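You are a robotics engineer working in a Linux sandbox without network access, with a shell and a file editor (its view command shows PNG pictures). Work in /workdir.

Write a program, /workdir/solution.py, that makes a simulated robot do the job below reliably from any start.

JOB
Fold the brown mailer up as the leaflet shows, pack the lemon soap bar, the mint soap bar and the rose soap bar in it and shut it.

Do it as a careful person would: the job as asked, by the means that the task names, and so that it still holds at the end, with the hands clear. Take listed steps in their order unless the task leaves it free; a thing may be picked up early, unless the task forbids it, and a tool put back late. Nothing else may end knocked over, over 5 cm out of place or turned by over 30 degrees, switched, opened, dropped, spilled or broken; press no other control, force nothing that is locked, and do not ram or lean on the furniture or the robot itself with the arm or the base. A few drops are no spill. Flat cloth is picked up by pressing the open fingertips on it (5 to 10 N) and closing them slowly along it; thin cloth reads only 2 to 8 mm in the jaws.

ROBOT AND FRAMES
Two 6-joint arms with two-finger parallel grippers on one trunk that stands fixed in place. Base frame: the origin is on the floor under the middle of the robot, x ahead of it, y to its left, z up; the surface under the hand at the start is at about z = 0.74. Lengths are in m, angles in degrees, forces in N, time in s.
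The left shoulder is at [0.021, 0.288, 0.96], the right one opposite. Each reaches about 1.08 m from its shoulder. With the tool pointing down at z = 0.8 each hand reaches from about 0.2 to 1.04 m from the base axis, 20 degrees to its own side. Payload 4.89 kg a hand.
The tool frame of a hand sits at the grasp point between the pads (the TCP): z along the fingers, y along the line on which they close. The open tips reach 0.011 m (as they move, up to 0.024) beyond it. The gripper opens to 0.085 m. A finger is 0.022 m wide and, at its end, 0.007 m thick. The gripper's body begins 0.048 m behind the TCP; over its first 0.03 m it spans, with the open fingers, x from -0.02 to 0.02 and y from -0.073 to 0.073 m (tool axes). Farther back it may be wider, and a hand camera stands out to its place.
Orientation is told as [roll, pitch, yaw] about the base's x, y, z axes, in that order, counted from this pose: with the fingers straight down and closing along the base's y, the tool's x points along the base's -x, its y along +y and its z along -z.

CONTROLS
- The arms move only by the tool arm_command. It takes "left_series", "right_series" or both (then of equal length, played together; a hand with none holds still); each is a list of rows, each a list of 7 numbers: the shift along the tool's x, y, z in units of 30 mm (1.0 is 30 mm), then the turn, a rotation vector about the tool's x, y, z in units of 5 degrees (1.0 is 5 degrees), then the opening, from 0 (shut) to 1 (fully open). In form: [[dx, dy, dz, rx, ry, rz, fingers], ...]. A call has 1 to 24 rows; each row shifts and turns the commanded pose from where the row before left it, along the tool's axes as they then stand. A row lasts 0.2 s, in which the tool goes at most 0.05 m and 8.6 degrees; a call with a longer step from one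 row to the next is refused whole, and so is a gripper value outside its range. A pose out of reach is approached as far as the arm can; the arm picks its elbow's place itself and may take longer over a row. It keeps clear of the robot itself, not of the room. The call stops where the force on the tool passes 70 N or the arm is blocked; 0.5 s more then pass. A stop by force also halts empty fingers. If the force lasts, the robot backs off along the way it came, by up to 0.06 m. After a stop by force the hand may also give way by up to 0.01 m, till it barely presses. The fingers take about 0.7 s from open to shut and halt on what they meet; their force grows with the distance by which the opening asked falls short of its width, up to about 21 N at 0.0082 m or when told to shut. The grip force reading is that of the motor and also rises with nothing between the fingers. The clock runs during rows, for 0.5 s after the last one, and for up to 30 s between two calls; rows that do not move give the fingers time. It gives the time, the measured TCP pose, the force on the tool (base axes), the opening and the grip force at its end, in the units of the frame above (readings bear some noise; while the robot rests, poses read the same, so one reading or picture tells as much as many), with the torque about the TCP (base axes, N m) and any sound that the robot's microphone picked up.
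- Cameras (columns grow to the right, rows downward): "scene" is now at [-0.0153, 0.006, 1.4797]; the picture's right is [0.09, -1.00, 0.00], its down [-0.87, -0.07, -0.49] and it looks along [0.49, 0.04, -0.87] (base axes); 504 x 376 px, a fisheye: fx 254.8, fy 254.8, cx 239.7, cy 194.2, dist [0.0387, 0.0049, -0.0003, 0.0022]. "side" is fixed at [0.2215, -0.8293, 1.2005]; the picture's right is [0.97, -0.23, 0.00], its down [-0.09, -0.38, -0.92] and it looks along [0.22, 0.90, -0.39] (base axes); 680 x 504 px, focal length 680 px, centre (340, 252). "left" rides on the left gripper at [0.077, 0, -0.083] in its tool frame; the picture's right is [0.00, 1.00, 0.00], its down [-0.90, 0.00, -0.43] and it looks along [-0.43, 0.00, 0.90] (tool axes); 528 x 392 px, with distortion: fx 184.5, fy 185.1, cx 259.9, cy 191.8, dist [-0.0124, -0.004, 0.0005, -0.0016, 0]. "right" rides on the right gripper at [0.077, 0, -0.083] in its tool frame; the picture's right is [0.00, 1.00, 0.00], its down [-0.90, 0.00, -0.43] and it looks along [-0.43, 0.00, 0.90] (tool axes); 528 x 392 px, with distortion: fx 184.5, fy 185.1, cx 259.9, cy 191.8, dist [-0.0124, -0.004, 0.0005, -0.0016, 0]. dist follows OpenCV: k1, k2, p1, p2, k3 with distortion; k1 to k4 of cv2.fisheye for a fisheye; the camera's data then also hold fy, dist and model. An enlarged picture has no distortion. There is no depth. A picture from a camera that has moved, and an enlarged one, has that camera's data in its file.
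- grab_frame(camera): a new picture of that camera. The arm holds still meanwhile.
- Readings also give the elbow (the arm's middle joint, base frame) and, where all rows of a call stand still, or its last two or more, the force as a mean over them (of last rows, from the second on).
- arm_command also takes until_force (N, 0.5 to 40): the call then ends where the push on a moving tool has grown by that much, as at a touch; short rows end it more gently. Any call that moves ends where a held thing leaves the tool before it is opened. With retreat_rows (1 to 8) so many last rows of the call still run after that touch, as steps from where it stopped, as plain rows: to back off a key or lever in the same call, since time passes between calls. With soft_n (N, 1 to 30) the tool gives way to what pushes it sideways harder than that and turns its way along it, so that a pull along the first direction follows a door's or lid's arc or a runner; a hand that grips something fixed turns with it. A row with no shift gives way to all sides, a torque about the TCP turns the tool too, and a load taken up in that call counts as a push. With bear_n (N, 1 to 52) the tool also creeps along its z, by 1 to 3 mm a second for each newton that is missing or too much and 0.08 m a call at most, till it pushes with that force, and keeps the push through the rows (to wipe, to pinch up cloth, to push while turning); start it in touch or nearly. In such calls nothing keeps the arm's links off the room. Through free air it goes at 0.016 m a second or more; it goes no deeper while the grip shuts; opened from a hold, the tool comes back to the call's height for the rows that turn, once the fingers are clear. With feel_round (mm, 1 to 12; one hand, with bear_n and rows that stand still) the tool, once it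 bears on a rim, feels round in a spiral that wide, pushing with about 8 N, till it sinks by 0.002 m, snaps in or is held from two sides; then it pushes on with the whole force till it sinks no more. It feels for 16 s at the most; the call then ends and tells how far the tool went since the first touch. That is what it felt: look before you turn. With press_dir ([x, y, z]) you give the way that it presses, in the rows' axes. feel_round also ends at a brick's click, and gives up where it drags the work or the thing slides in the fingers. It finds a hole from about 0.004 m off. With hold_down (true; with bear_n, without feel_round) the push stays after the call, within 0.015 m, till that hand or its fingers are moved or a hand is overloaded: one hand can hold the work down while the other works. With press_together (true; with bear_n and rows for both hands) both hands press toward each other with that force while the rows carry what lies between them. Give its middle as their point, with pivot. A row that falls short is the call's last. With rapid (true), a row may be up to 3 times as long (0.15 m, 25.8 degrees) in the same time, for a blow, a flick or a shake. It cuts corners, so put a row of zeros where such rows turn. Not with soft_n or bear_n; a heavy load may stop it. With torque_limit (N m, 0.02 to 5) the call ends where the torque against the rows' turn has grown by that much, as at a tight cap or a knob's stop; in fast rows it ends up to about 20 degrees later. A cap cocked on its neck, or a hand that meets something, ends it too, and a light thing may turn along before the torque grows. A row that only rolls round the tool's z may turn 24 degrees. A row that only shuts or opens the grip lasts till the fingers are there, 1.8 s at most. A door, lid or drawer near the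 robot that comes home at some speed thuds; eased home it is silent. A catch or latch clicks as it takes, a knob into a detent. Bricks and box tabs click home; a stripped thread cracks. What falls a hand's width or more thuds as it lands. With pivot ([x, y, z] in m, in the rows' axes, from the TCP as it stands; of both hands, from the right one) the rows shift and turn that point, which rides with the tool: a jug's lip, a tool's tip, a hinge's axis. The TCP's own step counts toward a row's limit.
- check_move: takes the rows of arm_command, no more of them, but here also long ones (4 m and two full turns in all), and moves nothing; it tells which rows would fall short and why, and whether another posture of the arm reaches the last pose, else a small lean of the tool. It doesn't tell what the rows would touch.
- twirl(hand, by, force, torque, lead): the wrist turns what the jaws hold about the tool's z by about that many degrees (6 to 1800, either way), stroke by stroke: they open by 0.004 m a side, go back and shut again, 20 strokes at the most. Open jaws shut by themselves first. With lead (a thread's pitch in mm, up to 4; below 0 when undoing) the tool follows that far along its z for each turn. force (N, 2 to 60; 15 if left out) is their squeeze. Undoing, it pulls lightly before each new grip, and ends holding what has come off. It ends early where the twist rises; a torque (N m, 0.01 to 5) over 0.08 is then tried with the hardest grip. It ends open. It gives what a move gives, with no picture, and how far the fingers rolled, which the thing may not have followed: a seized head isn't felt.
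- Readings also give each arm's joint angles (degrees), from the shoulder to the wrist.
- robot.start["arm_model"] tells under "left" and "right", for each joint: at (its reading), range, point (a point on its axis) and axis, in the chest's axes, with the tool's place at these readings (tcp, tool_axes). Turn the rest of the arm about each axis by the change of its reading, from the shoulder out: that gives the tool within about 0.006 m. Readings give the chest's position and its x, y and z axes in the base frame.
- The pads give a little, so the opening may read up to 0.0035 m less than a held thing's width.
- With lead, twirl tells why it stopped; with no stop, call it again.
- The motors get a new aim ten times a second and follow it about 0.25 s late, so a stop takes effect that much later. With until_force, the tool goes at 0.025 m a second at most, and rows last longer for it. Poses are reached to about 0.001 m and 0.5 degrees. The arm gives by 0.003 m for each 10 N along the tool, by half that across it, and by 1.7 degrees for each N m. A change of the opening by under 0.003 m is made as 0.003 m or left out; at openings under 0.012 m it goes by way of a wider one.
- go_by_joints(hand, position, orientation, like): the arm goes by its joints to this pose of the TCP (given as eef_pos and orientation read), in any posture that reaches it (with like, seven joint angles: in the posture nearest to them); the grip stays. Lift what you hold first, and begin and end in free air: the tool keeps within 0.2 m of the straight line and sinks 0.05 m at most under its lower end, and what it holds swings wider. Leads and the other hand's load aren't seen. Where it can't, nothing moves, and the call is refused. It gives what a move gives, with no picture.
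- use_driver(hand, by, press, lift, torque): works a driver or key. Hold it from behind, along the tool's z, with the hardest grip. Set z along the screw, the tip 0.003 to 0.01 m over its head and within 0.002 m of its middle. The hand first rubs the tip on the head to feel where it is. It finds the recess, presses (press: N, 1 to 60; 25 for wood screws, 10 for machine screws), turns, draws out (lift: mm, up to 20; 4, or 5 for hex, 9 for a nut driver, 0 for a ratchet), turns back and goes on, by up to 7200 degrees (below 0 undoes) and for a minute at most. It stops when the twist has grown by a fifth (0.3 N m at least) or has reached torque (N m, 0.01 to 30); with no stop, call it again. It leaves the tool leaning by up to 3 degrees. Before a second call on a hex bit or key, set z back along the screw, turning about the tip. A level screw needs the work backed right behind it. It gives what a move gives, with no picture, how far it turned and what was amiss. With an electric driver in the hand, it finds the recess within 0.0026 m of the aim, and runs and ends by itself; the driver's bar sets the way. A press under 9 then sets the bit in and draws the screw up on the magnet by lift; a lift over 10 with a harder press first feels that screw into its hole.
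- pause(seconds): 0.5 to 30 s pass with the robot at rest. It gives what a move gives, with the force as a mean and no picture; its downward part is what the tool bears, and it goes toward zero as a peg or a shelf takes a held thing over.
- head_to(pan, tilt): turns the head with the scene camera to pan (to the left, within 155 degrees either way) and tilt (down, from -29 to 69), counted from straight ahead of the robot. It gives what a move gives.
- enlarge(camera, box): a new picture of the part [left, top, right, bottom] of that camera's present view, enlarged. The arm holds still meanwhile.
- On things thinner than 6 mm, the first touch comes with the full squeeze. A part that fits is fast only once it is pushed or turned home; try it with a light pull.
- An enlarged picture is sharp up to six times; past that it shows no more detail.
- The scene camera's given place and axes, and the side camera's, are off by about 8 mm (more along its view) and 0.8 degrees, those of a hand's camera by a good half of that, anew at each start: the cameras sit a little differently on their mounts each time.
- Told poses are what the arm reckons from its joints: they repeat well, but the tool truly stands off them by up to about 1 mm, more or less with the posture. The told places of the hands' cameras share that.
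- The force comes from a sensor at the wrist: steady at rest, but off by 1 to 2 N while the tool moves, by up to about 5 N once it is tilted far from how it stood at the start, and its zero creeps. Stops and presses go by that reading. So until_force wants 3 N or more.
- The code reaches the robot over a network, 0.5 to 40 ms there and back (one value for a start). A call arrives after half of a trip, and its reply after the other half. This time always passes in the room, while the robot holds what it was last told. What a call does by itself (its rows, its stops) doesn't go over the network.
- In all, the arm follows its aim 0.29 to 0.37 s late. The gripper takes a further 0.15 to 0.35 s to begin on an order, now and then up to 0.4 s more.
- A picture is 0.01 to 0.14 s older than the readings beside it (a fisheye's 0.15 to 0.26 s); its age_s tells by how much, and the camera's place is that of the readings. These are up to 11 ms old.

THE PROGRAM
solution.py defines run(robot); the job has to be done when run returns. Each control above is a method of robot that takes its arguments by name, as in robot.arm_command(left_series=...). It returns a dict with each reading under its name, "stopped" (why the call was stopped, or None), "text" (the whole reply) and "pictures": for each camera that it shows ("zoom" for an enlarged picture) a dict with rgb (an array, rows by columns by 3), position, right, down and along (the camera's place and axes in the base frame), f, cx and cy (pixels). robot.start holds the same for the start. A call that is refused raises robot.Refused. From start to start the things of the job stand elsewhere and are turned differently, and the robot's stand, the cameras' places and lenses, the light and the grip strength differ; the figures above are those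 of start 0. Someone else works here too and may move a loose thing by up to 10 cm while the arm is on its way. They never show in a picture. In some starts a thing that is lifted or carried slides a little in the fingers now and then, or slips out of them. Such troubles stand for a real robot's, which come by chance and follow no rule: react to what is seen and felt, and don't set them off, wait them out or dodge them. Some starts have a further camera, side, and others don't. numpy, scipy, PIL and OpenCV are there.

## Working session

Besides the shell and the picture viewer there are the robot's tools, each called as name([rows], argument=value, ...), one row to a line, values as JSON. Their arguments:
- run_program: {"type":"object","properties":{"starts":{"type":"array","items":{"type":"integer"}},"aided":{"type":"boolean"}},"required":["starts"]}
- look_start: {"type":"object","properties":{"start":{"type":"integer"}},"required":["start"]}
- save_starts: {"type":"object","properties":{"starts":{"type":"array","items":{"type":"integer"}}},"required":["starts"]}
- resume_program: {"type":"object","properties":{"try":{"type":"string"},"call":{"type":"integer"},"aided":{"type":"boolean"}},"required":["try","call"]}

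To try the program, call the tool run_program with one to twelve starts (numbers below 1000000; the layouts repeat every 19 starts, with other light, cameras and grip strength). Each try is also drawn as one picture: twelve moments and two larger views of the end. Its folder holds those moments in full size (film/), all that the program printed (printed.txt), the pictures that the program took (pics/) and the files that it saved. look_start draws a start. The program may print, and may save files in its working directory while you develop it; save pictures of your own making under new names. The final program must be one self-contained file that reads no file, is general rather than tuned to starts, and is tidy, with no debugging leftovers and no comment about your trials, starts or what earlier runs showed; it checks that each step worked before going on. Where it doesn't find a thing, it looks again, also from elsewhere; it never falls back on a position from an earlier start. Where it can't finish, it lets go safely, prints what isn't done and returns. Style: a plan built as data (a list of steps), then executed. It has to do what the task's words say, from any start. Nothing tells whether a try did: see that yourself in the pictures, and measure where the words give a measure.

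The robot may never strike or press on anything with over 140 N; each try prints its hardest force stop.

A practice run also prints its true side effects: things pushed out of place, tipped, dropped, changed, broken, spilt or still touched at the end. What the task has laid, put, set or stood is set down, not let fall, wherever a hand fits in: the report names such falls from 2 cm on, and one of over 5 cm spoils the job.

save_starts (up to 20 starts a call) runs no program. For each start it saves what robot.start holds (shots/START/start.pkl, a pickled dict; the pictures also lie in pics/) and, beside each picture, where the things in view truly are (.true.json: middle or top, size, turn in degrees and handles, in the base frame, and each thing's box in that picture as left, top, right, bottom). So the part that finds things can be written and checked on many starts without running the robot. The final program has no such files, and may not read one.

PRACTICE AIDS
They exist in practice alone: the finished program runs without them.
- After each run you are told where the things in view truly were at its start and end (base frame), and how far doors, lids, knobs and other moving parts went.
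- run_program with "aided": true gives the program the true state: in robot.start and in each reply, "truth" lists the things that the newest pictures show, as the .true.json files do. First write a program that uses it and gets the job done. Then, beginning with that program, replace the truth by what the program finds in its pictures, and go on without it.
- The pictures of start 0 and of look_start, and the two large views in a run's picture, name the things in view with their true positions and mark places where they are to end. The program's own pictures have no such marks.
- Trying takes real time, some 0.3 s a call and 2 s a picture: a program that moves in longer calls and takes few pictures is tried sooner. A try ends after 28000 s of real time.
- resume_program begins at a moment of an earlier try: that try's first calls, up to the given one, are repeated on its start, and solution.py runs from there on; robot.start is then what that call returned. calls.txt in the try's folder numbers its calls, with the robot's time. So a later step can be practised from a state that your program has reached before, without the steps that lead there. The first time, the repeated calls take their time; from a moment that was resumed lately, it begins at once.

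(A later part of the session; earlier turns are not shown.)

```bash
cd /workdir && cat dev/a_core.py dev/b_dbg.py dev/c_walls.py
```

```text
import re
from collections import namedtuple

import cv2
import numpy as np
from scipy.spatial.transform import Rotation

HANDS = ('left', 'right')
DOWN = np.diag([-1., 1., -1.])
CARD = 2.7

Pose = namedtuple('Pose', 'tip R width')


class Trouble(Exception):
    """A step did not go as it should."""


def rot(axis, degrees):
    return Rotation.from_euler(axis, degrees, degrees=True).as_matrix()


def cos_sin(degrees):
    return np.cos(np.radians(degrees)), np.sin(np.radians(degrees))


def tip_length(width):
    """How far the fingertips reach beyond the TCP at this opening (mm)."""
    return np.sqrt(57.15 ** 2 - (width / 2 - 5.4) ** 2) - 32.9


def tcp_of(pose):
    return pose.tip - pose.R[:, 2] * tip_length(pose.width)


class Frame:
    """Axes on the bench: u to the mailer's right, v toward its lid, w up."""

    def __init__(self, x, y, z, yaw):
        self.origin = np.array([x, y, z], float)
        self.yaw = yaw
        self.R = rot('z', yaw)

    def point(self, u, v, w=0.):
        return self.origin + self.R @ np.array([u, v, w], float)

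    def local(self, point):
        return (np.asarray(point) - self.origin) @ self.R

    def pose(self, u, v, w, width=0., spin=0., lean_u=0., lean_v=0., side=1):
        R = self.R @ rot('y', side * lean_u) @ rot('x', -lean_v) @ rot('z', 90 + side * spin) @ DOWN
        return Pose(self.point(side * u, v, w), R, width)

    def path(self, keys, side=1):
        return [self.pose(*key, side=side) for key in keys]


class Arms:
    def __init__(self, robot):
        self.robot = robot
        self.reply = robot.start
        self.aim = {hand: self.measured(hand) for hand in HANDS}

    def measured(self, hand):
        R = rot('xyz', self.reply[hand + '_orientation']) @ DOWN
        width = float(np.clip(self.reply[hand + '_grip_width'] * 1000, 0, 85))
        return Pose(np.array(self.reply[hand + '_eef_pos']) * 1000 + R[:, 2] * tip_length(width), R, width)

    def force(self, hand):
        return np.array(self.reply[hand + '_force'])

    def wait(self, seconds):
        self.reply = self.robot.pause(seconds=seconds)

    @staticmethod
    def between(a, b, n):
        turn = Rotation.from_matrix(a.R.T @ b.R).as_rotvec()
        return [Pose(a.tip + (b.tip - a.tip) * t, a.R @ Rotation.from_rotvec(turn * t).as_matrix(),
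                     a.width + (b.width - a.width) * t) for t in np.arange(1, n + 1) / n]

    def sample(self, hand, way, step):
        poses, a = [], self.aim[hand]
        for b in way:
            turn = np.degrees(Rotation.from_matrix(a.R.T @ b.R).magnitude())
            n = max(np.linalg.norm(b.tip - a.tip) / step, turn / min(8, 3 + step / 4), abs(b.width - a.width) / 22, 1)
            poses += self.between(a, b, int(np.ceil(n - 1e-6)))
            a = b
        return poses

    def play(self, tracks, options):
        series = {}
        for hand, track in tracks.items():
            rows = []
            for i, b in enumerate(track[:24]):
                a = self.aim[hand]
                shift = a.R.T @ (tcp_of(b) - tcp_of(a)) / 30
                turn = Rotation.from_matrix(a.R.T @ b.R).as_rotvec(degrees=True) / 5
                opening = track[min(i + 1, len(track) - 1)].width / 85
                rows.append([*map(float, shift), *map(float, turn), float(np.clip(opening, 0, 1))])
                self.aim[hand] = b
            series[hand + '_series'] = rows
        self.reply = self.robot.arm_command(**series, **options)

    def move(self, ways, step=36., carrying=False, **options):
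        tracks = {hand: self.sample(hand, way, step) for hand, way in ways.items() if way}
        for _ in range(40):
            length = max(map(len, tracks.values()))
            tracks = {hand: track + track[-1:] * (length - len(track)) for hand, track in tracks.items()}
            self.play(tracks, options)
            stopped, done = self.reply['stopped'], 24
            if stopped:
                wanted, self.aim = self.aim, {hand: self.measured(hand) for hand in HANDS}
                if carrying or 'left the tool' not in stopped:
                    raise Trouble('stopped: ' + stopped[:150])
                print('   (', stopped[:60], ')')
                row = re.search(r'row (\d+)', stopped)
                done = min(int(row.group(1)) if row else length, length) - 1
                tracks = {hand: self.sample(hand, tracks[hand][done:] if hand in tracks else [wanted[hand]], step) for hand in HANDS}
                continue
            if 'out of reach' in self.reply['text']:
                raise Trouble('short: ' + str([l for l in self.reply['text'].split('\n') if 'out of reach' in l])[:300])
            if length <= done:
                return
            tracks = {hand: track[done:] for hand, track in tracks.items()}
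        raise Trouble('the hands keep being stopped')
import time, traceback
np.set_printoptions(precision=1, suppress=True, linewidth=200)
_log = open('log.txt', 'w')
def print(*a): _log.write(' '.join(str(x) for x in a) + '\n'); _log.flush()
PIV = {'left outer wall': (-93, 0), 'right outer wall': (93, 0), 'back wall': (0, 51.7), 'front wall': (0, -51.7)}
CEN = {'left lid wing': (-105.5, 164.2), 'right lid wing': (105.5, 164.2), 'left back ear': (-112.7, 81.5), 'right back ear': (112.7, 81.5), 'left front ear': (-112.7, -81.5), 'right front ear': (112.7, -81.5),
       'left inner wall': (-193.8, 0), 'right inner wall': (193.8, 0), 'left wall top': (-159.7, 0), 'right wall top': (159.7, 0), 'left outer wall': (-124.7, 0), 'right outer wall': (124.7, 0), 'tuck flap': (0, 242.3), 'lid': (0, 164.4), 'back wall': (0, 83.2), 'front wall': (0, -82.5)}
def true_frame(rep):
    A, B = [], []; yaw0 = None
    for t in rep['truth']:
        n = t['name'][13:]
        if t['name'] == 'brown mailer': A.append((0, 0)); B.append(t['centre'][:2]); yaw0 = t['yaw']
        if t['name'].startswith('brown mailer '):
            if n in PIV: A.append(PIV[n]); B.append(t['pivot'][:2])
            if n in CEN and t['centre'][2] < .7425: A.append(CEN[n]); B.append(t['centre'][:2])
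    A = np.array(A, float); B = np.array(B) * 1000; a, b_ = A - A.mean(0), B - B.mean(0)
    yaw = np.degrees(np.arctan2((a[:, 0] * b_[:, 1] - a[:, 1] * b_[:, 0]).sum(), (a * b_).sum())) if len(A) > 2 else yaw0
    o = B.mean(0) - rot('z', yaw)[:2, :2] @ A.mean(0)
    return Frame(o[0], o[1], 740, yaw)
_seen = {}
def angles(rep, M=None):
    out = []
    for t in rep.get('truth', []):
        if t['name'] == 'brown mailer':
            if M is not None:
                T = true_frame(rep); d = M.local(T.origin); k = 'M'; val = '%.1f,%.1f/%.1f' % (d[0], d[1], (T.yaw - M.yaw + 180) % 360 - 180) + ('/t%s' % t['tilt'] if t['tilt'] else '') + ('/z%d' % round(t['centre'][2] * 1000) if t['centre'][2] > .7425 else '')
                v = np.array([d[0], d[1], (T.yaw - M.yaw) * 2, t['tilt'], t['centre'][2] * 500])
                if k not in _seen or np.abs(v - _seen[k]).max() > .9: out.append('M' + val); _seen[k] = v
        elif 'now' in t and 'mailer' in t['name']:
            k = ''.join(w[0] for w in t['name'].split()[2:]).upper()
            if abs(t['now'] - _seen.get(k, 0)) > .9: out.append(k + '=%.0f' % t['now']); _seen[k] = t['now']
    return ' '.join(sorted(out))
def st(b, M, tag, hs=()):
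    s = tag
    for h in ([hs] if isinstance(hs, str) else hs):
        p = b.measured(h)
        s += ' | %s %.1f,%.1f,%.1f F %.0f,%.0f,%.0f' % (h[0], *M.local(p.tip), *(b.force(h) @ M.R)) + (' w%.1f' % p.width if p.width > 1 else '')
    print(s, '|', angles(b.reply, M), *[l[:140] for l in b.reply['text'].split('\n') if any(w in l.lower() for w in ('sound', 'heard', 'click', 'thud'))])
def ang(b, name):
    for t in b.reply['truth']:
        if t['name'] == 'brown mailer ' + name: return t['now']
def snap(b, box=(170, 150, 510, 480), cam='side'):
    print('   snap', angles(b.robot.enlarge(camera=cam, box=list(box))))
def alla(): print('ALL', ' '.join('%s=%.0f' % (k, v) for k, v in sorted(_seen.items()) if k != 'M' and abs(v) > .9))
def run(robot):
    b = Arms(robot)
    try: main(b)
    except Trouble as e: print('TROUBLE', e); st(b, true_frame(b.reply), 'at', HANDS)
    alla(); print('END', b.reply['clock'])
def resync(b, h):
    p = b.aim[h]; b.move({h: [Pose(p.tip + [0, 0, 6], p.R, p.width), Pose(p.tip + [0, 0, 35], p.R, p.width)]}); b.aim[h] = b.measured(h)
import pickle
_n = [0]
def keep(b, r, cam, tag):
    p = dict(r['pictures']['zoom' if 'zoom' in r['pictures'] else cam]); p['camera'] = cam; p['tag'] = tag; p['truth'] = r.get('truth')
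    if cam in HANDS: m = b.measured(cam); p['tool'] = (tcp_of(m), m.R)
    pickle.dump(p, open('v%02d_%s.pkl' % (_n[0], tag), 'wb')); _n[0] += 1
    return p
def project(c, P):
    P = np.asarray(P, float) / 1000 - np.array(c['position'])
    x, y, z = P @ np.array(c['right']), P @ np.array(c['down']), P @ np.array(c['along']); x, y = x / z, y / z
    r = np.hypot(x, y) + 1e-12; t = np.arctan(r); k = c['dist']; s = t * (1 + k[0] * t ** 2 + k[1] * t ** 4 + k[2] * t ** 6 + k[3] * t ** 8) / r
    return np.stack([c['f'] * x * s + c['cx'], c['f'] * y * s + c['cy']], -1)
def park(b, hs=HANDS):
    b.move({h: [Pose(np.array([410., s * 280, 930]), DOWN, 0)] for h, s in (('left', 1), ('right', -1)) if h in hs})
def shot(b, M, tag, wide=260):
    c = project(b.robot.start['pictures']['scene'], M.point(0, 50, 20)); r = wide * .31
    rep = b.robot.enlarge(camera='scene', box=[int(c[0] - r), int(c[1] - r), int(c[0] + r), int(c[1] + r)]); keep(b, rep, 'scene', tag)
    print('  shot', tag, angles(rep, M))
    return true_frame(rep)
def hands_for(side):
    return ('right', 'left') if side > 0 else ('left', 'right')

def press_keys(u, v, rest, depth, top=40):
    return [(u, v, w, *rest) for w in (top, 14, 9, 6, 3.5, 0, -depth)]

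def finger(u, v, w, sign, spin, lean):
    """closed finger that stands on the `sign` side of v and has its near bottom edge at (v, w); lean is toward that side"""
    c, s = cos_sin(lean)
    half = 7 if spin else 11
    return (u, v + sign * half * c, w - half * s, 0, spin, 0, sign * lean)

def on_face(angle, along):
    c, s = cos_sin(angle)
    return along * c + 1.35 * s, 1.35 + along * s - 1.35 * c

def arc(r, a): return (r * cos_sin(a)[0], r * cos_sin(a)[1])

def lift_edge(b, M, hand, key, L, side, want=11):
    go = lambda pts, **k: b.move({hand: M.path([key(*p) for p in pts], side)}, **k)
    push = lambda: abs((b.force(hand) @ M.R)[1])
    low = -1.
    r = L - 4
    go([(L + 5, 25), (L + 5, 7), (L + 5, 3), (L + 5, 1), (L + 5, low), (L + 4, low), (L + 1, low), (L - 1, low), (r, low)]); st(b, M, 'edge', hand)
    go([(r, 0.5), (r, 2.5), (r, 5)]); st(b, M, 'raised', hand)
    r -= np.clip((want - push()) / 2.5, -2, 3)
    go([arc(r, a) for a in (6, 13, 21, 29, 36)]); st(b, M, 'lifted %.1f' % (L - r), hand)
    go([arc(r + 1, 26), arc(r + 3, 16), (L + 4, 12), (L + 4, 3.5)]); st(b, M, 'off')

def front_wall(b, M, s):
    W, Hh = hands_for(s); L = 61.5; U = 28
    key = lambda r, w, lean=-4: finger(U, -51.7 - r, w, -1, 0, lean)
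    go = lambda pts, **k: b.move({W: M.path([key(*p) for p in pts], s)}, **k)
    rest = (0, 0, -25, 15)
    b.move({Hh: M.path([(-40, 40, 150, *rest)] + press_keys(18, 28, rest, 8), s), W: M.path([(140, -100, 200, 0, 0, 0, 4), key(L + 5, 100), key(L + 5, 30)], s)}); st(b, M, 'hold', Hh)
    lift_edge(b, M, W, key, L, s)
    def face(a):
        c, n = cos_sin(a)
        return (L * c + 1.35 * n - np.interp(a, [45, 70], [2, 0]), max(3, L * n - np.interp(a, [55, 90], [7, 14])))
    over = [(*on_face(a, 48), l) for a, l in ((105, 0), (120, 3), (135, 8), (146, 10), (156, 10))]
    go([face(a) for a in (9, 18, 28, 40, 52, 64, 77, 90)] + over); st(b, M, 'over', (W, Hh))
    b.wait(12); st(b, M, 'dwell', W)
    go(over[-2::-1] + [(*on_face(90, 48), 3), (*on_face(72, 48), 3), (35, 60, 0), (40, 110, 0)]); st(b, M, 'back')
    b.move({Hh: M.path([(18, 28, 15, *rest), (-20, 60, 60, *rest)], s), W: M.path([(150, -20, 130, 0, 30, 0, 0)], s)}); st(b, M, 'free')

def flap_hold(M, s, depth=7):
    return M.path([(192, 0, 110, 56, 90, 5, 0)] + press_keys(192, 0, (56, 90, 5, 0), depth), s)

def back_wall(b, M, s):
    W, Hh = hands_for(s); L = 57; U = -10
    key = lambda r, w, lean=-8: finger(U, 214.2 + r, w, 1, 90, lean)
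    rest = (0, 0, -28, -14)
    b.move({Hh: M.path([(U - 10, 132, 60, *rest)] + press_keys(U - 10, 132, rest, 7), s), W: M.path([(170, 150, 130, 0, 70, 0, 0), (110, 260, 110, 0, 90, 0, -8), key(L + 5, 70), key(L + 5, 30)], s)}); st(b, M, 'hold', Hh)
    lift_edge(b, M, W, key, L, s)
    go = lambda keys, **k: b.move({W: M.path(keys, s)}, **k)
    pad = lambda r, w, width: (U, 214.2 + r - width / 2, w, width, 90, 0, 0)
    go([key(L + 4, 30)] + [pad(L + 5, 36, 70)] * 2 + [pad(L + 5, 12, 70), pad(L + 4, 4.5, 70)]
       + [pad(arc(L, a)[0] - 1, max(4.5, arc(L, a)[1] - 7), 70) for a in (10, 20, 32, 45, 58)] + [pad(arc(L, 70)[0], 42, 50), pad(arc(L, 78)[0], 36, 25)] + [pad(0, 33, 0)] * 3); st(b, M, 'pinch', W)
    b.move({Hh: M.path([(U - 10, 132, 20, *rest), (-150, 70, 110, 30, -45, -10, 0)], s) + flap_hold(M, -s)}); st(b, M, 'rehold', Hh)
    def pull(a, width=0, up=0): x, w = arc(162.5, a); return (U, 51.7 + x, w + 33 + up, width, 90, 0, 0)
    go([pull(a) for a in (3, 10, 20, 30, 40, 50, 60, 70, 80, 90, 100, 110, 120, 130, 136)]); st(b, M, 'pulled', (W, Hh))
    b.wait(4)
    go([pull(a) for a in (125, 115, 105, 95, 85, 77)] + [pull(77, 30)] * 3 + [pull(77, 30, 45)]); st(b, M, 'free')
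    key = lambda r, w, lean: finger(U, 51.7 + r, w, 1, 90, lean)
    over = [key(*on_face(a, 48), l) for a, l in ((66, 38), (80, 36), (92, 32), (106, 24), (122, 15), (136, 8), (146, 5), (157, 5))]
    go([(U, 150, 235, 0, 90, 0, 0), (U, 175, 150, 0, 90, 0, 15), (U, 140, 60, 0, 90, 0, 25)] + over[:2]); st(b, M, 'behind', W)
    go(over[2:]); st(b, M, 'over', (W, Hh))
    b.wait(12); st(b, M, 'dwell', W)
    go(over[-2:0:-1] + [(U, 125, 60, 0, 90, 0, 20), (U + 20, 150, 80, 0, 90, 0, 5)]); st(b, M, 'back')
    go([(200, 150, 110, 0, 90, 0, 0), (210, 20, 130, 0, 90, 0, 0)]); st(b, M, 'free')
```

```bash
cd /workdir && cat dev/d_ears.py dev/e_side.py dev/f_pack.py dev/g_shut.py dev/x.py
```

```text
BACK_EAR = [(175, 36, 60, 85, 90, 10, -4), (163, 38, 24, 85, 90, 13, -7), (138, 38, 18, 85, 90, 18, -8), (138, 18, 22, 66, 90, 18, -12), (132, 8, 26, 42, 90, 13, -18), (122, 9, 29, 28, 90, 7, -21),
            (110, 9, 32, 26, 90, 5, -21), (96, 10, 32, 26, 90, 5, -21), (90, 11, 31, 24, 85, 6, -21), (85, 20, 22, 0, 58, 10, -20), (74, 23, 14, 0, 45, 10, -19), (63, 30, 13, 0, 45, 8, -20)]
FRONT_EAR = [(142, -100, 66, 0, 45, 8, 8), (137, -98, 18, 0, 45, 10, 8), (136, -64, 17, 0, 45, 14, 8), (130, -48, 16, 0, 45, 16, 8), (119, -35, 16, 0, 45, 18, 8), (104, -26, 15, 0, 45, 20, 9), (88, -23, 15, 0, 45, 21, 10), (74, -22, 15, 0, 45, 20, 11), (61, -26, 15, 0, 45, 18, 12)]

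def fold_ears(b, M, s):
    W, Hh = hands_for(s)
    go = lambda keys, **k: b.move({W: M.path(keys, s)}, **k)
    go(BACK_EAR[:3]); st(b, M, 'behind', W)
    go(BACK_EAR[3:5], step=8); st(b, M, 'e35', W)
    go(BACK_EAR[5:9], step=10); st(b, M, 'e110', W)
    go(BACK_EAR[9:]); st(b, M, 'max', W)
    b.wait(12); st(b, M, 'dwell')
    go([BACK_EAR[-2], (88, 21, 14, 0, 45, 14, -17), (102, 20, 16, 0, 48, 14, -16), (122, 8, 20, 0, 45, 12, -12), (155, -10, 40, 0, 45, 8, -4), (165, -20, 70, 0, 45, 6, 2), (160, -90, 72, 0, 45, 5, 8)]); st(b, M, 'done')
    go(FRONT_EAR[:7]); st(b, M, 'e120', W)
    go(FRONT_EAR[7:]); st(b, M, 'max', W)
    b.wait(12); st(b, M, 'dwell')
    go(FRONT_EAR[-2:-5:-1] + [(125, -15, 20, 0, 45, 16, 4), (155, -10, 50, 0, 30, 10, 0), (165, -15, 120, 0, 0, 5, 0)]); st(b, M, 'done')

def right_walls(b, M, s):
    W, Hh = hands_for(s)
    go = lambda keys, **k: b.move({W: M.path(keys, s)}, **k)
    key = lambda r, w, lean: finger(60, -51.7 - r, w, -1, 0, lean)
    go([(120, -100, 110, 0, 0, 0, 0), key(40, 90, 0), key(40, 50, 0)] + [key(*on_face(a, 52), 6) for a in (70, 80, 88, 93)]); st(b, M, 'front up', W)
    go([key(*on_face(80, 52), 6), key(25, 55, 0), key(25, 100, 0), (190, -40, 120, 0, 45, 0, 0)])
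    key = lambda r, w, lean: finger(40, 51.7 + r, w, 1, 90, lean)
    go([(205, 40, 110, 0, 90, 0, 0), (205, 190, 110, 0, 90, 0, 10), (100, 200, 75, 0, 90, 0, 25), (40, 170, 60, 0, 90, 0, 35)] + [key(*on_face(a, 54), l) for a, l in ((52, 44), (65, 40), (78, 34), (87, 32), (93, 32))]); st(b, M, 'back up', W)
    go([key(*on_face(80, 54), 32), (40, 125, 60, 0, 90, 0, 20), (60, 150, 80, 0, 90, 0, 5), (205, 150, 110, 0, 90, 0, 0), (210, 0, 110, 0, 45, 0, 0)]); st(b, M, 'done')
BASE_HOLD = (0, -37, -14, -7)
def base_hold(M, s, depth=4):
    return M.path([(-90, -20, 170, 0, -37, -8, -4), (-43, -10, 92, *BASE_HOLD), (-30, -4, 40, *BASE_HOLD)] + press_keys(-21, 1, BASE_HOLD, depth)[1:], s)
def base_free(M, s):
    return M.path([(-21, 1, 8, *BASE_HOLD), (-30, -4, 40, *BASE_HOLD), (-43, -10, 92, *BASE_HOLD), (-110, -20, 150, 0, -37, -8, -4)], s)

def side_up(b, M, s, slow=False):
    W, Hh = hands_for(s); V = -12; L = 226.5
    go = lambda keys, **k: b.move({W: M.path(keys, s)}, **k)
    at = lambda u, w, lean=-6: (u + 7, V, w, 0, 0, lean, 0)
    b.move({W: M.path([at(200, 110), at(L + 7, 70), at(L + 7, 30)], s)}); st(b, M, 'hold', Hh)
    go([at(L + 7, 7), at(L + 6, 3), at(L + 5, 1), at(L + 4, 0), at(L + 1, 0), at(L - 1, 0), at(L - 2.5, 0)]); st(b, M, 'edge', W)
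    go([at(*p) for p in [(224, 1.5), (224, 3), (223.6, 6), (222.2, 12), (219, 22), (213, 33), (205, 44), (197, 52), (187, 59)]]); st(b, M, 'curl', W)
    go([at(*p) for p in [(202, 48), (215, 38), (228, 28), (236, 20)]] + [at(236, 4, 8)]); st(b, M, 'off')
    way = [at(*p, 8) for p in [(223, 5), (217, 12), (210, 21), (200, 33), (187, 48), (172, 63), (154, 76)]] + [at(*p, 4) for p in [(133, 86), (110, 92)]] + [at(*p, 0) for p in [(88, 95), (66, 96), (47, 92)]]
    if slow:
        for k in way: go([k]); st(b, M, str(k[0] - 7), W)
    else: go(way)
    st(b, M, 'up', (W, Hh))

def side_roll(b, M, s):
    W, Hh = hands_for(s)
    go = lambda keys, **k: b.move({W: M.path(keys, s)}, **k)
    ast = lambda ui, uo, w, t=1: ((ui + uo) / 2, -12 + 33 * t, w, uo - ui, 0, 0, -36 * t)
    go([ast(*p) for p in [(54, 75, 92, 0), (54, 95, 92, 0), (54, 112, 92, 0), (54, 112, 92, 0), (49, 110, 78, .2), (48, 108, 66, .4), (50, 104, 56, .6), (53, 98, 48, .8)]], step=10); st(b, M, 'astride', W)
    go([ast(*p) for p in [(62, 97, 39), (72, 97, 32), (78, 97, 27), (82, 97, 25)]], step=10); st(b, M, 'in', W)
    b.move({Hh: M.path([(-21, 1, 12, *BASE_HOLD)] * 3, s), W: M.path([ast(82, 97, 25)] * 2 + [ast(86.2, 93.2, 24)] * 3, s)}); st(b, M, 'pinch', W)
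    for w in (12, 8, 4, 0, -4):
        go([ast(86.2, 93.2, w)] * 2, step=3); st(b, M, 'home %d' % w, W)
        if 'click' in b.reply['text']: break
    go([ast(86.2, 93.2, w - 4)] * 2, step=3); st(b, M, 'more', W)
    go([ast(86.2, 93.2, 14)] + [ast(79, 100, 16)] * 3 + [ast(79, 100, 50, .6), ast(79, 100, 90, 0), ast(100, 120, 130, 0)]); st(b, M, 'free', W)
def true_soap(rep, name):
    for t in rep['truth']:
        if t['name'] == name + ' soap bar': return t

def pack(b, M, t, slot):
    x, y = t['centre'][0] * 1000, t['centre'][1] * 1000
    s = 1 if M.local([x, y, 740])[0] > 0 else -1
    W, Hh = hands_for(s)
    S = Frame(x, y, 740, (t['yaw'] + 180) % 180 - 180)
    at = lambda w, width: S.pose(0, 0, w, width, 0, 0, -10)
    p = b.aim[W]
    b.move({W: [Pose(np.r_[p.tip[:2], 1000], p.R, 70), at(260, 70), at(80, 70)]})
    b.wait(.5); r = b.robot.grab_frame(camera=W); keep(b, r, W, 'hover')
    t = true_soap(r, t['name'].split()[0]) or t; S = Frame(t['centre'][0] * 1000, t['centre'][1] * 1000, 740, (t['yaw'] + 180) % 180 - 180)
    b.move({W: [at(60, 70), at(20, 70), at(8, 70)]}); st(b, M, 'at soap', W)
    b.move({W: [at(8, 55), at(8, 44)] + [Pose(at(8, 42).tip, at(8, 42).R, 34)] * 4}); st(b, M, 'grip', W); print('   grasp', b.reply[W + '_grasp_force'])
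    u = 26 * slot
    put = lambda u, w, width: M.pose(u, 4, w, width, 0, 0, -10)
    b.move({W: [at(40, 34), at(260, 34), M.pose(u, -10, 260, 34, 0, 0, -10), put(u, 90, 34)], }, carrying=True); keep(b, b.robot.grab_frame(camera=W), W, 'carry')
    b.move({W: [put(u, 30, 34), put(u, 18, 34), put(u, 13, 34), put(u, 10.5, 34)]}, carrying=True); st(b, M, 'placed', W)
    b.move({W: [put(u, 11, 47)] * 4 + [put(u, 34, 47)]}); st(b, M, 'open', W)
    if slot:
        b.move({W: [put(u - 16 * slot, 34, 25), put(-10 * slot, 34, 0), put(-10 * slot, 34, 0), put(-10 * slot, 12.5, 0)] + [put(slot * x, 12.5, 0) for x in (-2, 6, 14, 19, 22)] + [put(16 * slot, 14, 0), put(16 * slot, 40, 0)]}); st(b, M, 'pushed', W)
    b.move({W: [put(10 * s, 110, 30), M.pose(200 * s, -30, 200, 60, 0, 0, 0)]})
    for q in b.reply['truth']:
        if 'soap bar' in q['name']: print('   ', q['name'], M.local(np.array(q['centre']) * 1000), round((q['yaw'] - M.yaw + 90) % 180 - 90))
WALL_HOLD = (0, 90, 15, 0)
def wall_hold(M, s, depth=10):
    return M.path([(180, -40, 170, 0, 45, 8, 0), (112, -22, 110, *WALL_HOLD)] + [(97 + max(w - 66, 0) * .25, -22, w, *WALL_HOLD) for w in (80, 74, 70, 66, 62, 65.5 - depth)], s)
def wall_free(M, s):
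    return M.path([(98, -22, 70, *WALL_HOLD), (115, -22, 110, *WALL_HOLD), (200, -20, 170, 0, 45, 8, 0)], s)

def fold_wing(b, M, s, most=146):
    W, Hh = hands_for(s)
    go = lambda keys, **k: b.move({W: M.path(keys, s)}, **k)
    def key(a, n=38, back=None):
        c, sn = cos_sin(a)
        u, v = 82.3 + n * c + 1.35 * sn + 5.5, 53 - n * sn + 1.35 * c + np.interp(a, [0, 45, 80, 100], [12.5, 8, 7, 0])
        width = 47 if back is None else back - v
        return (u, v + width / 2, 108, width, -90, 60, 0)
    k0 = key(0)
    go([(200, 0, 190, 47, 0, 10, 0), (190, 60, 190, 47, -90, 35, 0), (165, k0[1] + 12, 135, 47, -90, 60, 0), (k0[0], k0[1] + 10, *k0[2:])]); st(b, M, 'behind', W)
    for part in ([key(a) for a in (0, 15, 30, 45)], [key(a) for a in (60, 75, 90, 100)], [key(112, 40, 58), key(124, 40, 56)], [key(135, 40, 55), key(most, 40, 55)] + [key(most, 40, 55)] * 2):
        go(part, step=10); st(b, M, 'wing', W)
    b.wait(12); st(b, M, 'dwell', W)
    go([key(130, 40, 57), key(112, 40, 59), key(100), key(85), key(70), (150, 50, 125, 47, -90, 60, 0), (190, 40, 190, 30, -60, 30, 0), (200, -20, 180, 0, 0, 10, 0)]); st(b, M, 'free')

def corner(lid, flap, s=36, lean=0, gap=0, u=15):
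    """key for the open jaws astride of the lid's front corner"""
    apex = np.array([52.7, 64.15]) + 99.7 * np.array([-cos_sin(lid)[1], cos_sin(lid)[0]])
    c, n = cos_sin(lid + flap)
    across = np.array([cos_sin(lean)[0], cos_sin(lean)[1]])
    front = apex + s * np.array([-n, c]) + 1.35 * np.array([c, n]) + across * np.interp(lid + flap - lean, [0, 45, 80, 100], [12.5, 8, 7, 0])
    normal = np.array(cos_sin(lid))
    width = ((apex - front) @ normal + 1.35) / (across @ normal) + gap if gap is not None else 56
    mid = front + across * width / 2
    return (u, mid[0], mid[1], width, 90, 0, -lean)

def clamp(lid, flap, width, along=20, u=-20):
    apex = np.array([52.7, 64.15]) + 99.7 * np.array([-cos_sin(lid)[1], cos_sin(lid)[0]])
    c, n = cos_sin(lid + flap)
    return (u, *(apex + along * np.array([-n, c])), width, 90, 0, -(lid + flap))

def fold_flap(b, M, s):
    W, Hh = hands_for(s)
    go = lambda keys, **k: b.move({W: M.path(keys, s)}, **k)
    go([(190, 0, 230, 45, 60, 0, 0), (120, 50, 250, 45, 90, 0, 0), clamp(0, 0, 45, 85), clamp(0, 0, 45, 40), clamp(0, 0, 40), clamp(0, 0, 15)] + [clamp(0, 0, 0)] * 3); st(b, M, 'clamp', W)
    for part in (((-3, 12), (-6, 25), (-9, 38)), ((-13, 52), (-17, 66), (-21, 79))):
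        go([clamp(l, f, 0) for l, f in part], step=14); st(b, M, 'bend', W)
    b.wait(10); st(b, M, 'dwell', W)
    go([clamp(l, f, 0) for l, f in ((-14, 68), (-7, 56), (-2, 45))], step=14); st(b, M, 'back', W)
    go([clamp(-2, 45, 30)] * 3 + [clamp(-2, 45, 30, 80)]); st(b, M, 'free', W)

def shut(b, M, s):
    W, Hh = hands_for(s)
    go = lambda keys, **k: b.move({W: M.path(keys, s)}, **k)
    k0 = corner(-8, 35, 48, gap=None)
    go([(-5, 10, 262, 45, 90, 0, -15), (15, k0[1], 240, 45, 90, 0, 0), k0]); st(b, M, 'behind', W)
    for fs in (((-2, 45), (4, 54)), ((8, 63), (10, 75)), ((10, 83), (10, 90))):
        go([corner(l, f, 48, gap=None) for l, f in fs], step=10); st(b, M, 'flap %d' % fs[-1][1], W)
    go([corner(9, 101, 45, gap=3), corner(9, 112, 42, 3, gap=0), corner(9, 119, 42, 3, gap=0)], step=6); st(b, M, 'flap', W)
    for ls in ((15, 21, 28, 35, 42), (49, 55), (58, 60), (63, 65)):
        go([corner(l, 119, np.interp(l, [9, 65], [42, 30]), l * .3) for l in ls], step=10); st(b, M, 'lid %d' % ls[-1], W)
    def push(l, width, lean=20, r=66, down=0):
        c, n = cos_sin(l)
        p = np.array([52.7, 64.15]) + r * np.array([-n, c]) + (1.35 - down) * np.array([c, n]) - np.array(cos_sin(lean)) * width / 2
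        return (15, p[0], p[1], width, 90, 0, -lean)
    go([push(66, 52), push(68, 62), push(71, 70)], step=10); st(b, M, 'push', W)
    for l, d in ((78, 0), (85, 0), (90, 0), (90, 3)):
        go([push(l, 70, down=d)] * 2, step=6); st(b, M, 'push %d' % l, W)
    b.wait(12); st(b, M, 'dwell', W)
    go([push(88, 70), push(80, 70), push(60, 70)], step=10); st(b, M, 'off', W)
    b.wait(3); st(b, M, 'rest')
    go([(100, -30, 200, 70, 45, 0, 0), (200, -30, 200, 70, 0, 0, 0)])
def main(b):
    M = true_frame(b.reply); park(b); b.wait(.5)
    keep(b, b.robot.grab_frame(camera='scene'), 'scene', 'wide'); M = shot(b, M, 'flat')
    C = Frame(*M.point(0, 50), -90)
    for s in (1, -1):
        h = hands_for(s)[0]
        for u, v, spin in ((90, -50, -60), (-60, -20, 0), (40, 40, 60)):
            b.move({h: [C.pose(u, v, 150, 0, spin, side=s)]}); b.wait(.5); keep(b, b.robot.grab_frame(camera=h), h, 'cal')
        park(b, [h])
    front_wall(b, M, -1); park(b); M = shot(b, M, 'front')
    back_wall(b, M, -1); park(b); M = shot(b, M, 'back')
    def hold(s): b.move({hands_for(s)[0]: base_hold(M, -s)})
    def free(s): b.move({hands_for(s)[0]: base_free(M, -s)}); park(b)
    for s in (-1, 1):
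        hold(-s); M = shot(b, M, 'held'); fold_ears(b, M, s); free(-s); M = shot(b, M, 'ears')
    hold(-1); M = shot(b, M, 'held'); right_walls(b, M, 1); free(-1); M = shot(b, M, 'righted')
    for s in (1, -1):
        hold(-s); M = shot(b, M, 'held'); side_up(b, M, s); side_roll(b, M, s); free(-s); M = shot(b, M, 'side')
    r = b.robot.grab_frame(camera='scene'); keep(b, r, 'scene', 'wide')
    for name, slot in (('lemon', -1), ('mint', 1), ('rose', 0)):
        pack(b, M, true_soap(b.robot.start, name), slot); park(b); M = shot(b, M, 'pack', 170)
    for s in (1, -1):
        Hh = hands_for(-s)[0]; b.move({Hh: wall_hold(M, -s, 8)}); M = shot(b, M, 'held', 170); fold_wing(b, M, s, 150); b.move({Hh: wall_free(M, -s)}); park(b); M = shot(b, M, 'wing', 170)
    b.move({'right': wall_hold(M, 1, 8)}); M = shot(b, M, 'held', 170)
    fold_flap(b, M, -1); shut(b, M, -1); b.move({'right': wall_free(M, 1)}); park(b); M = shot(b, M, 'shut', 170)
```

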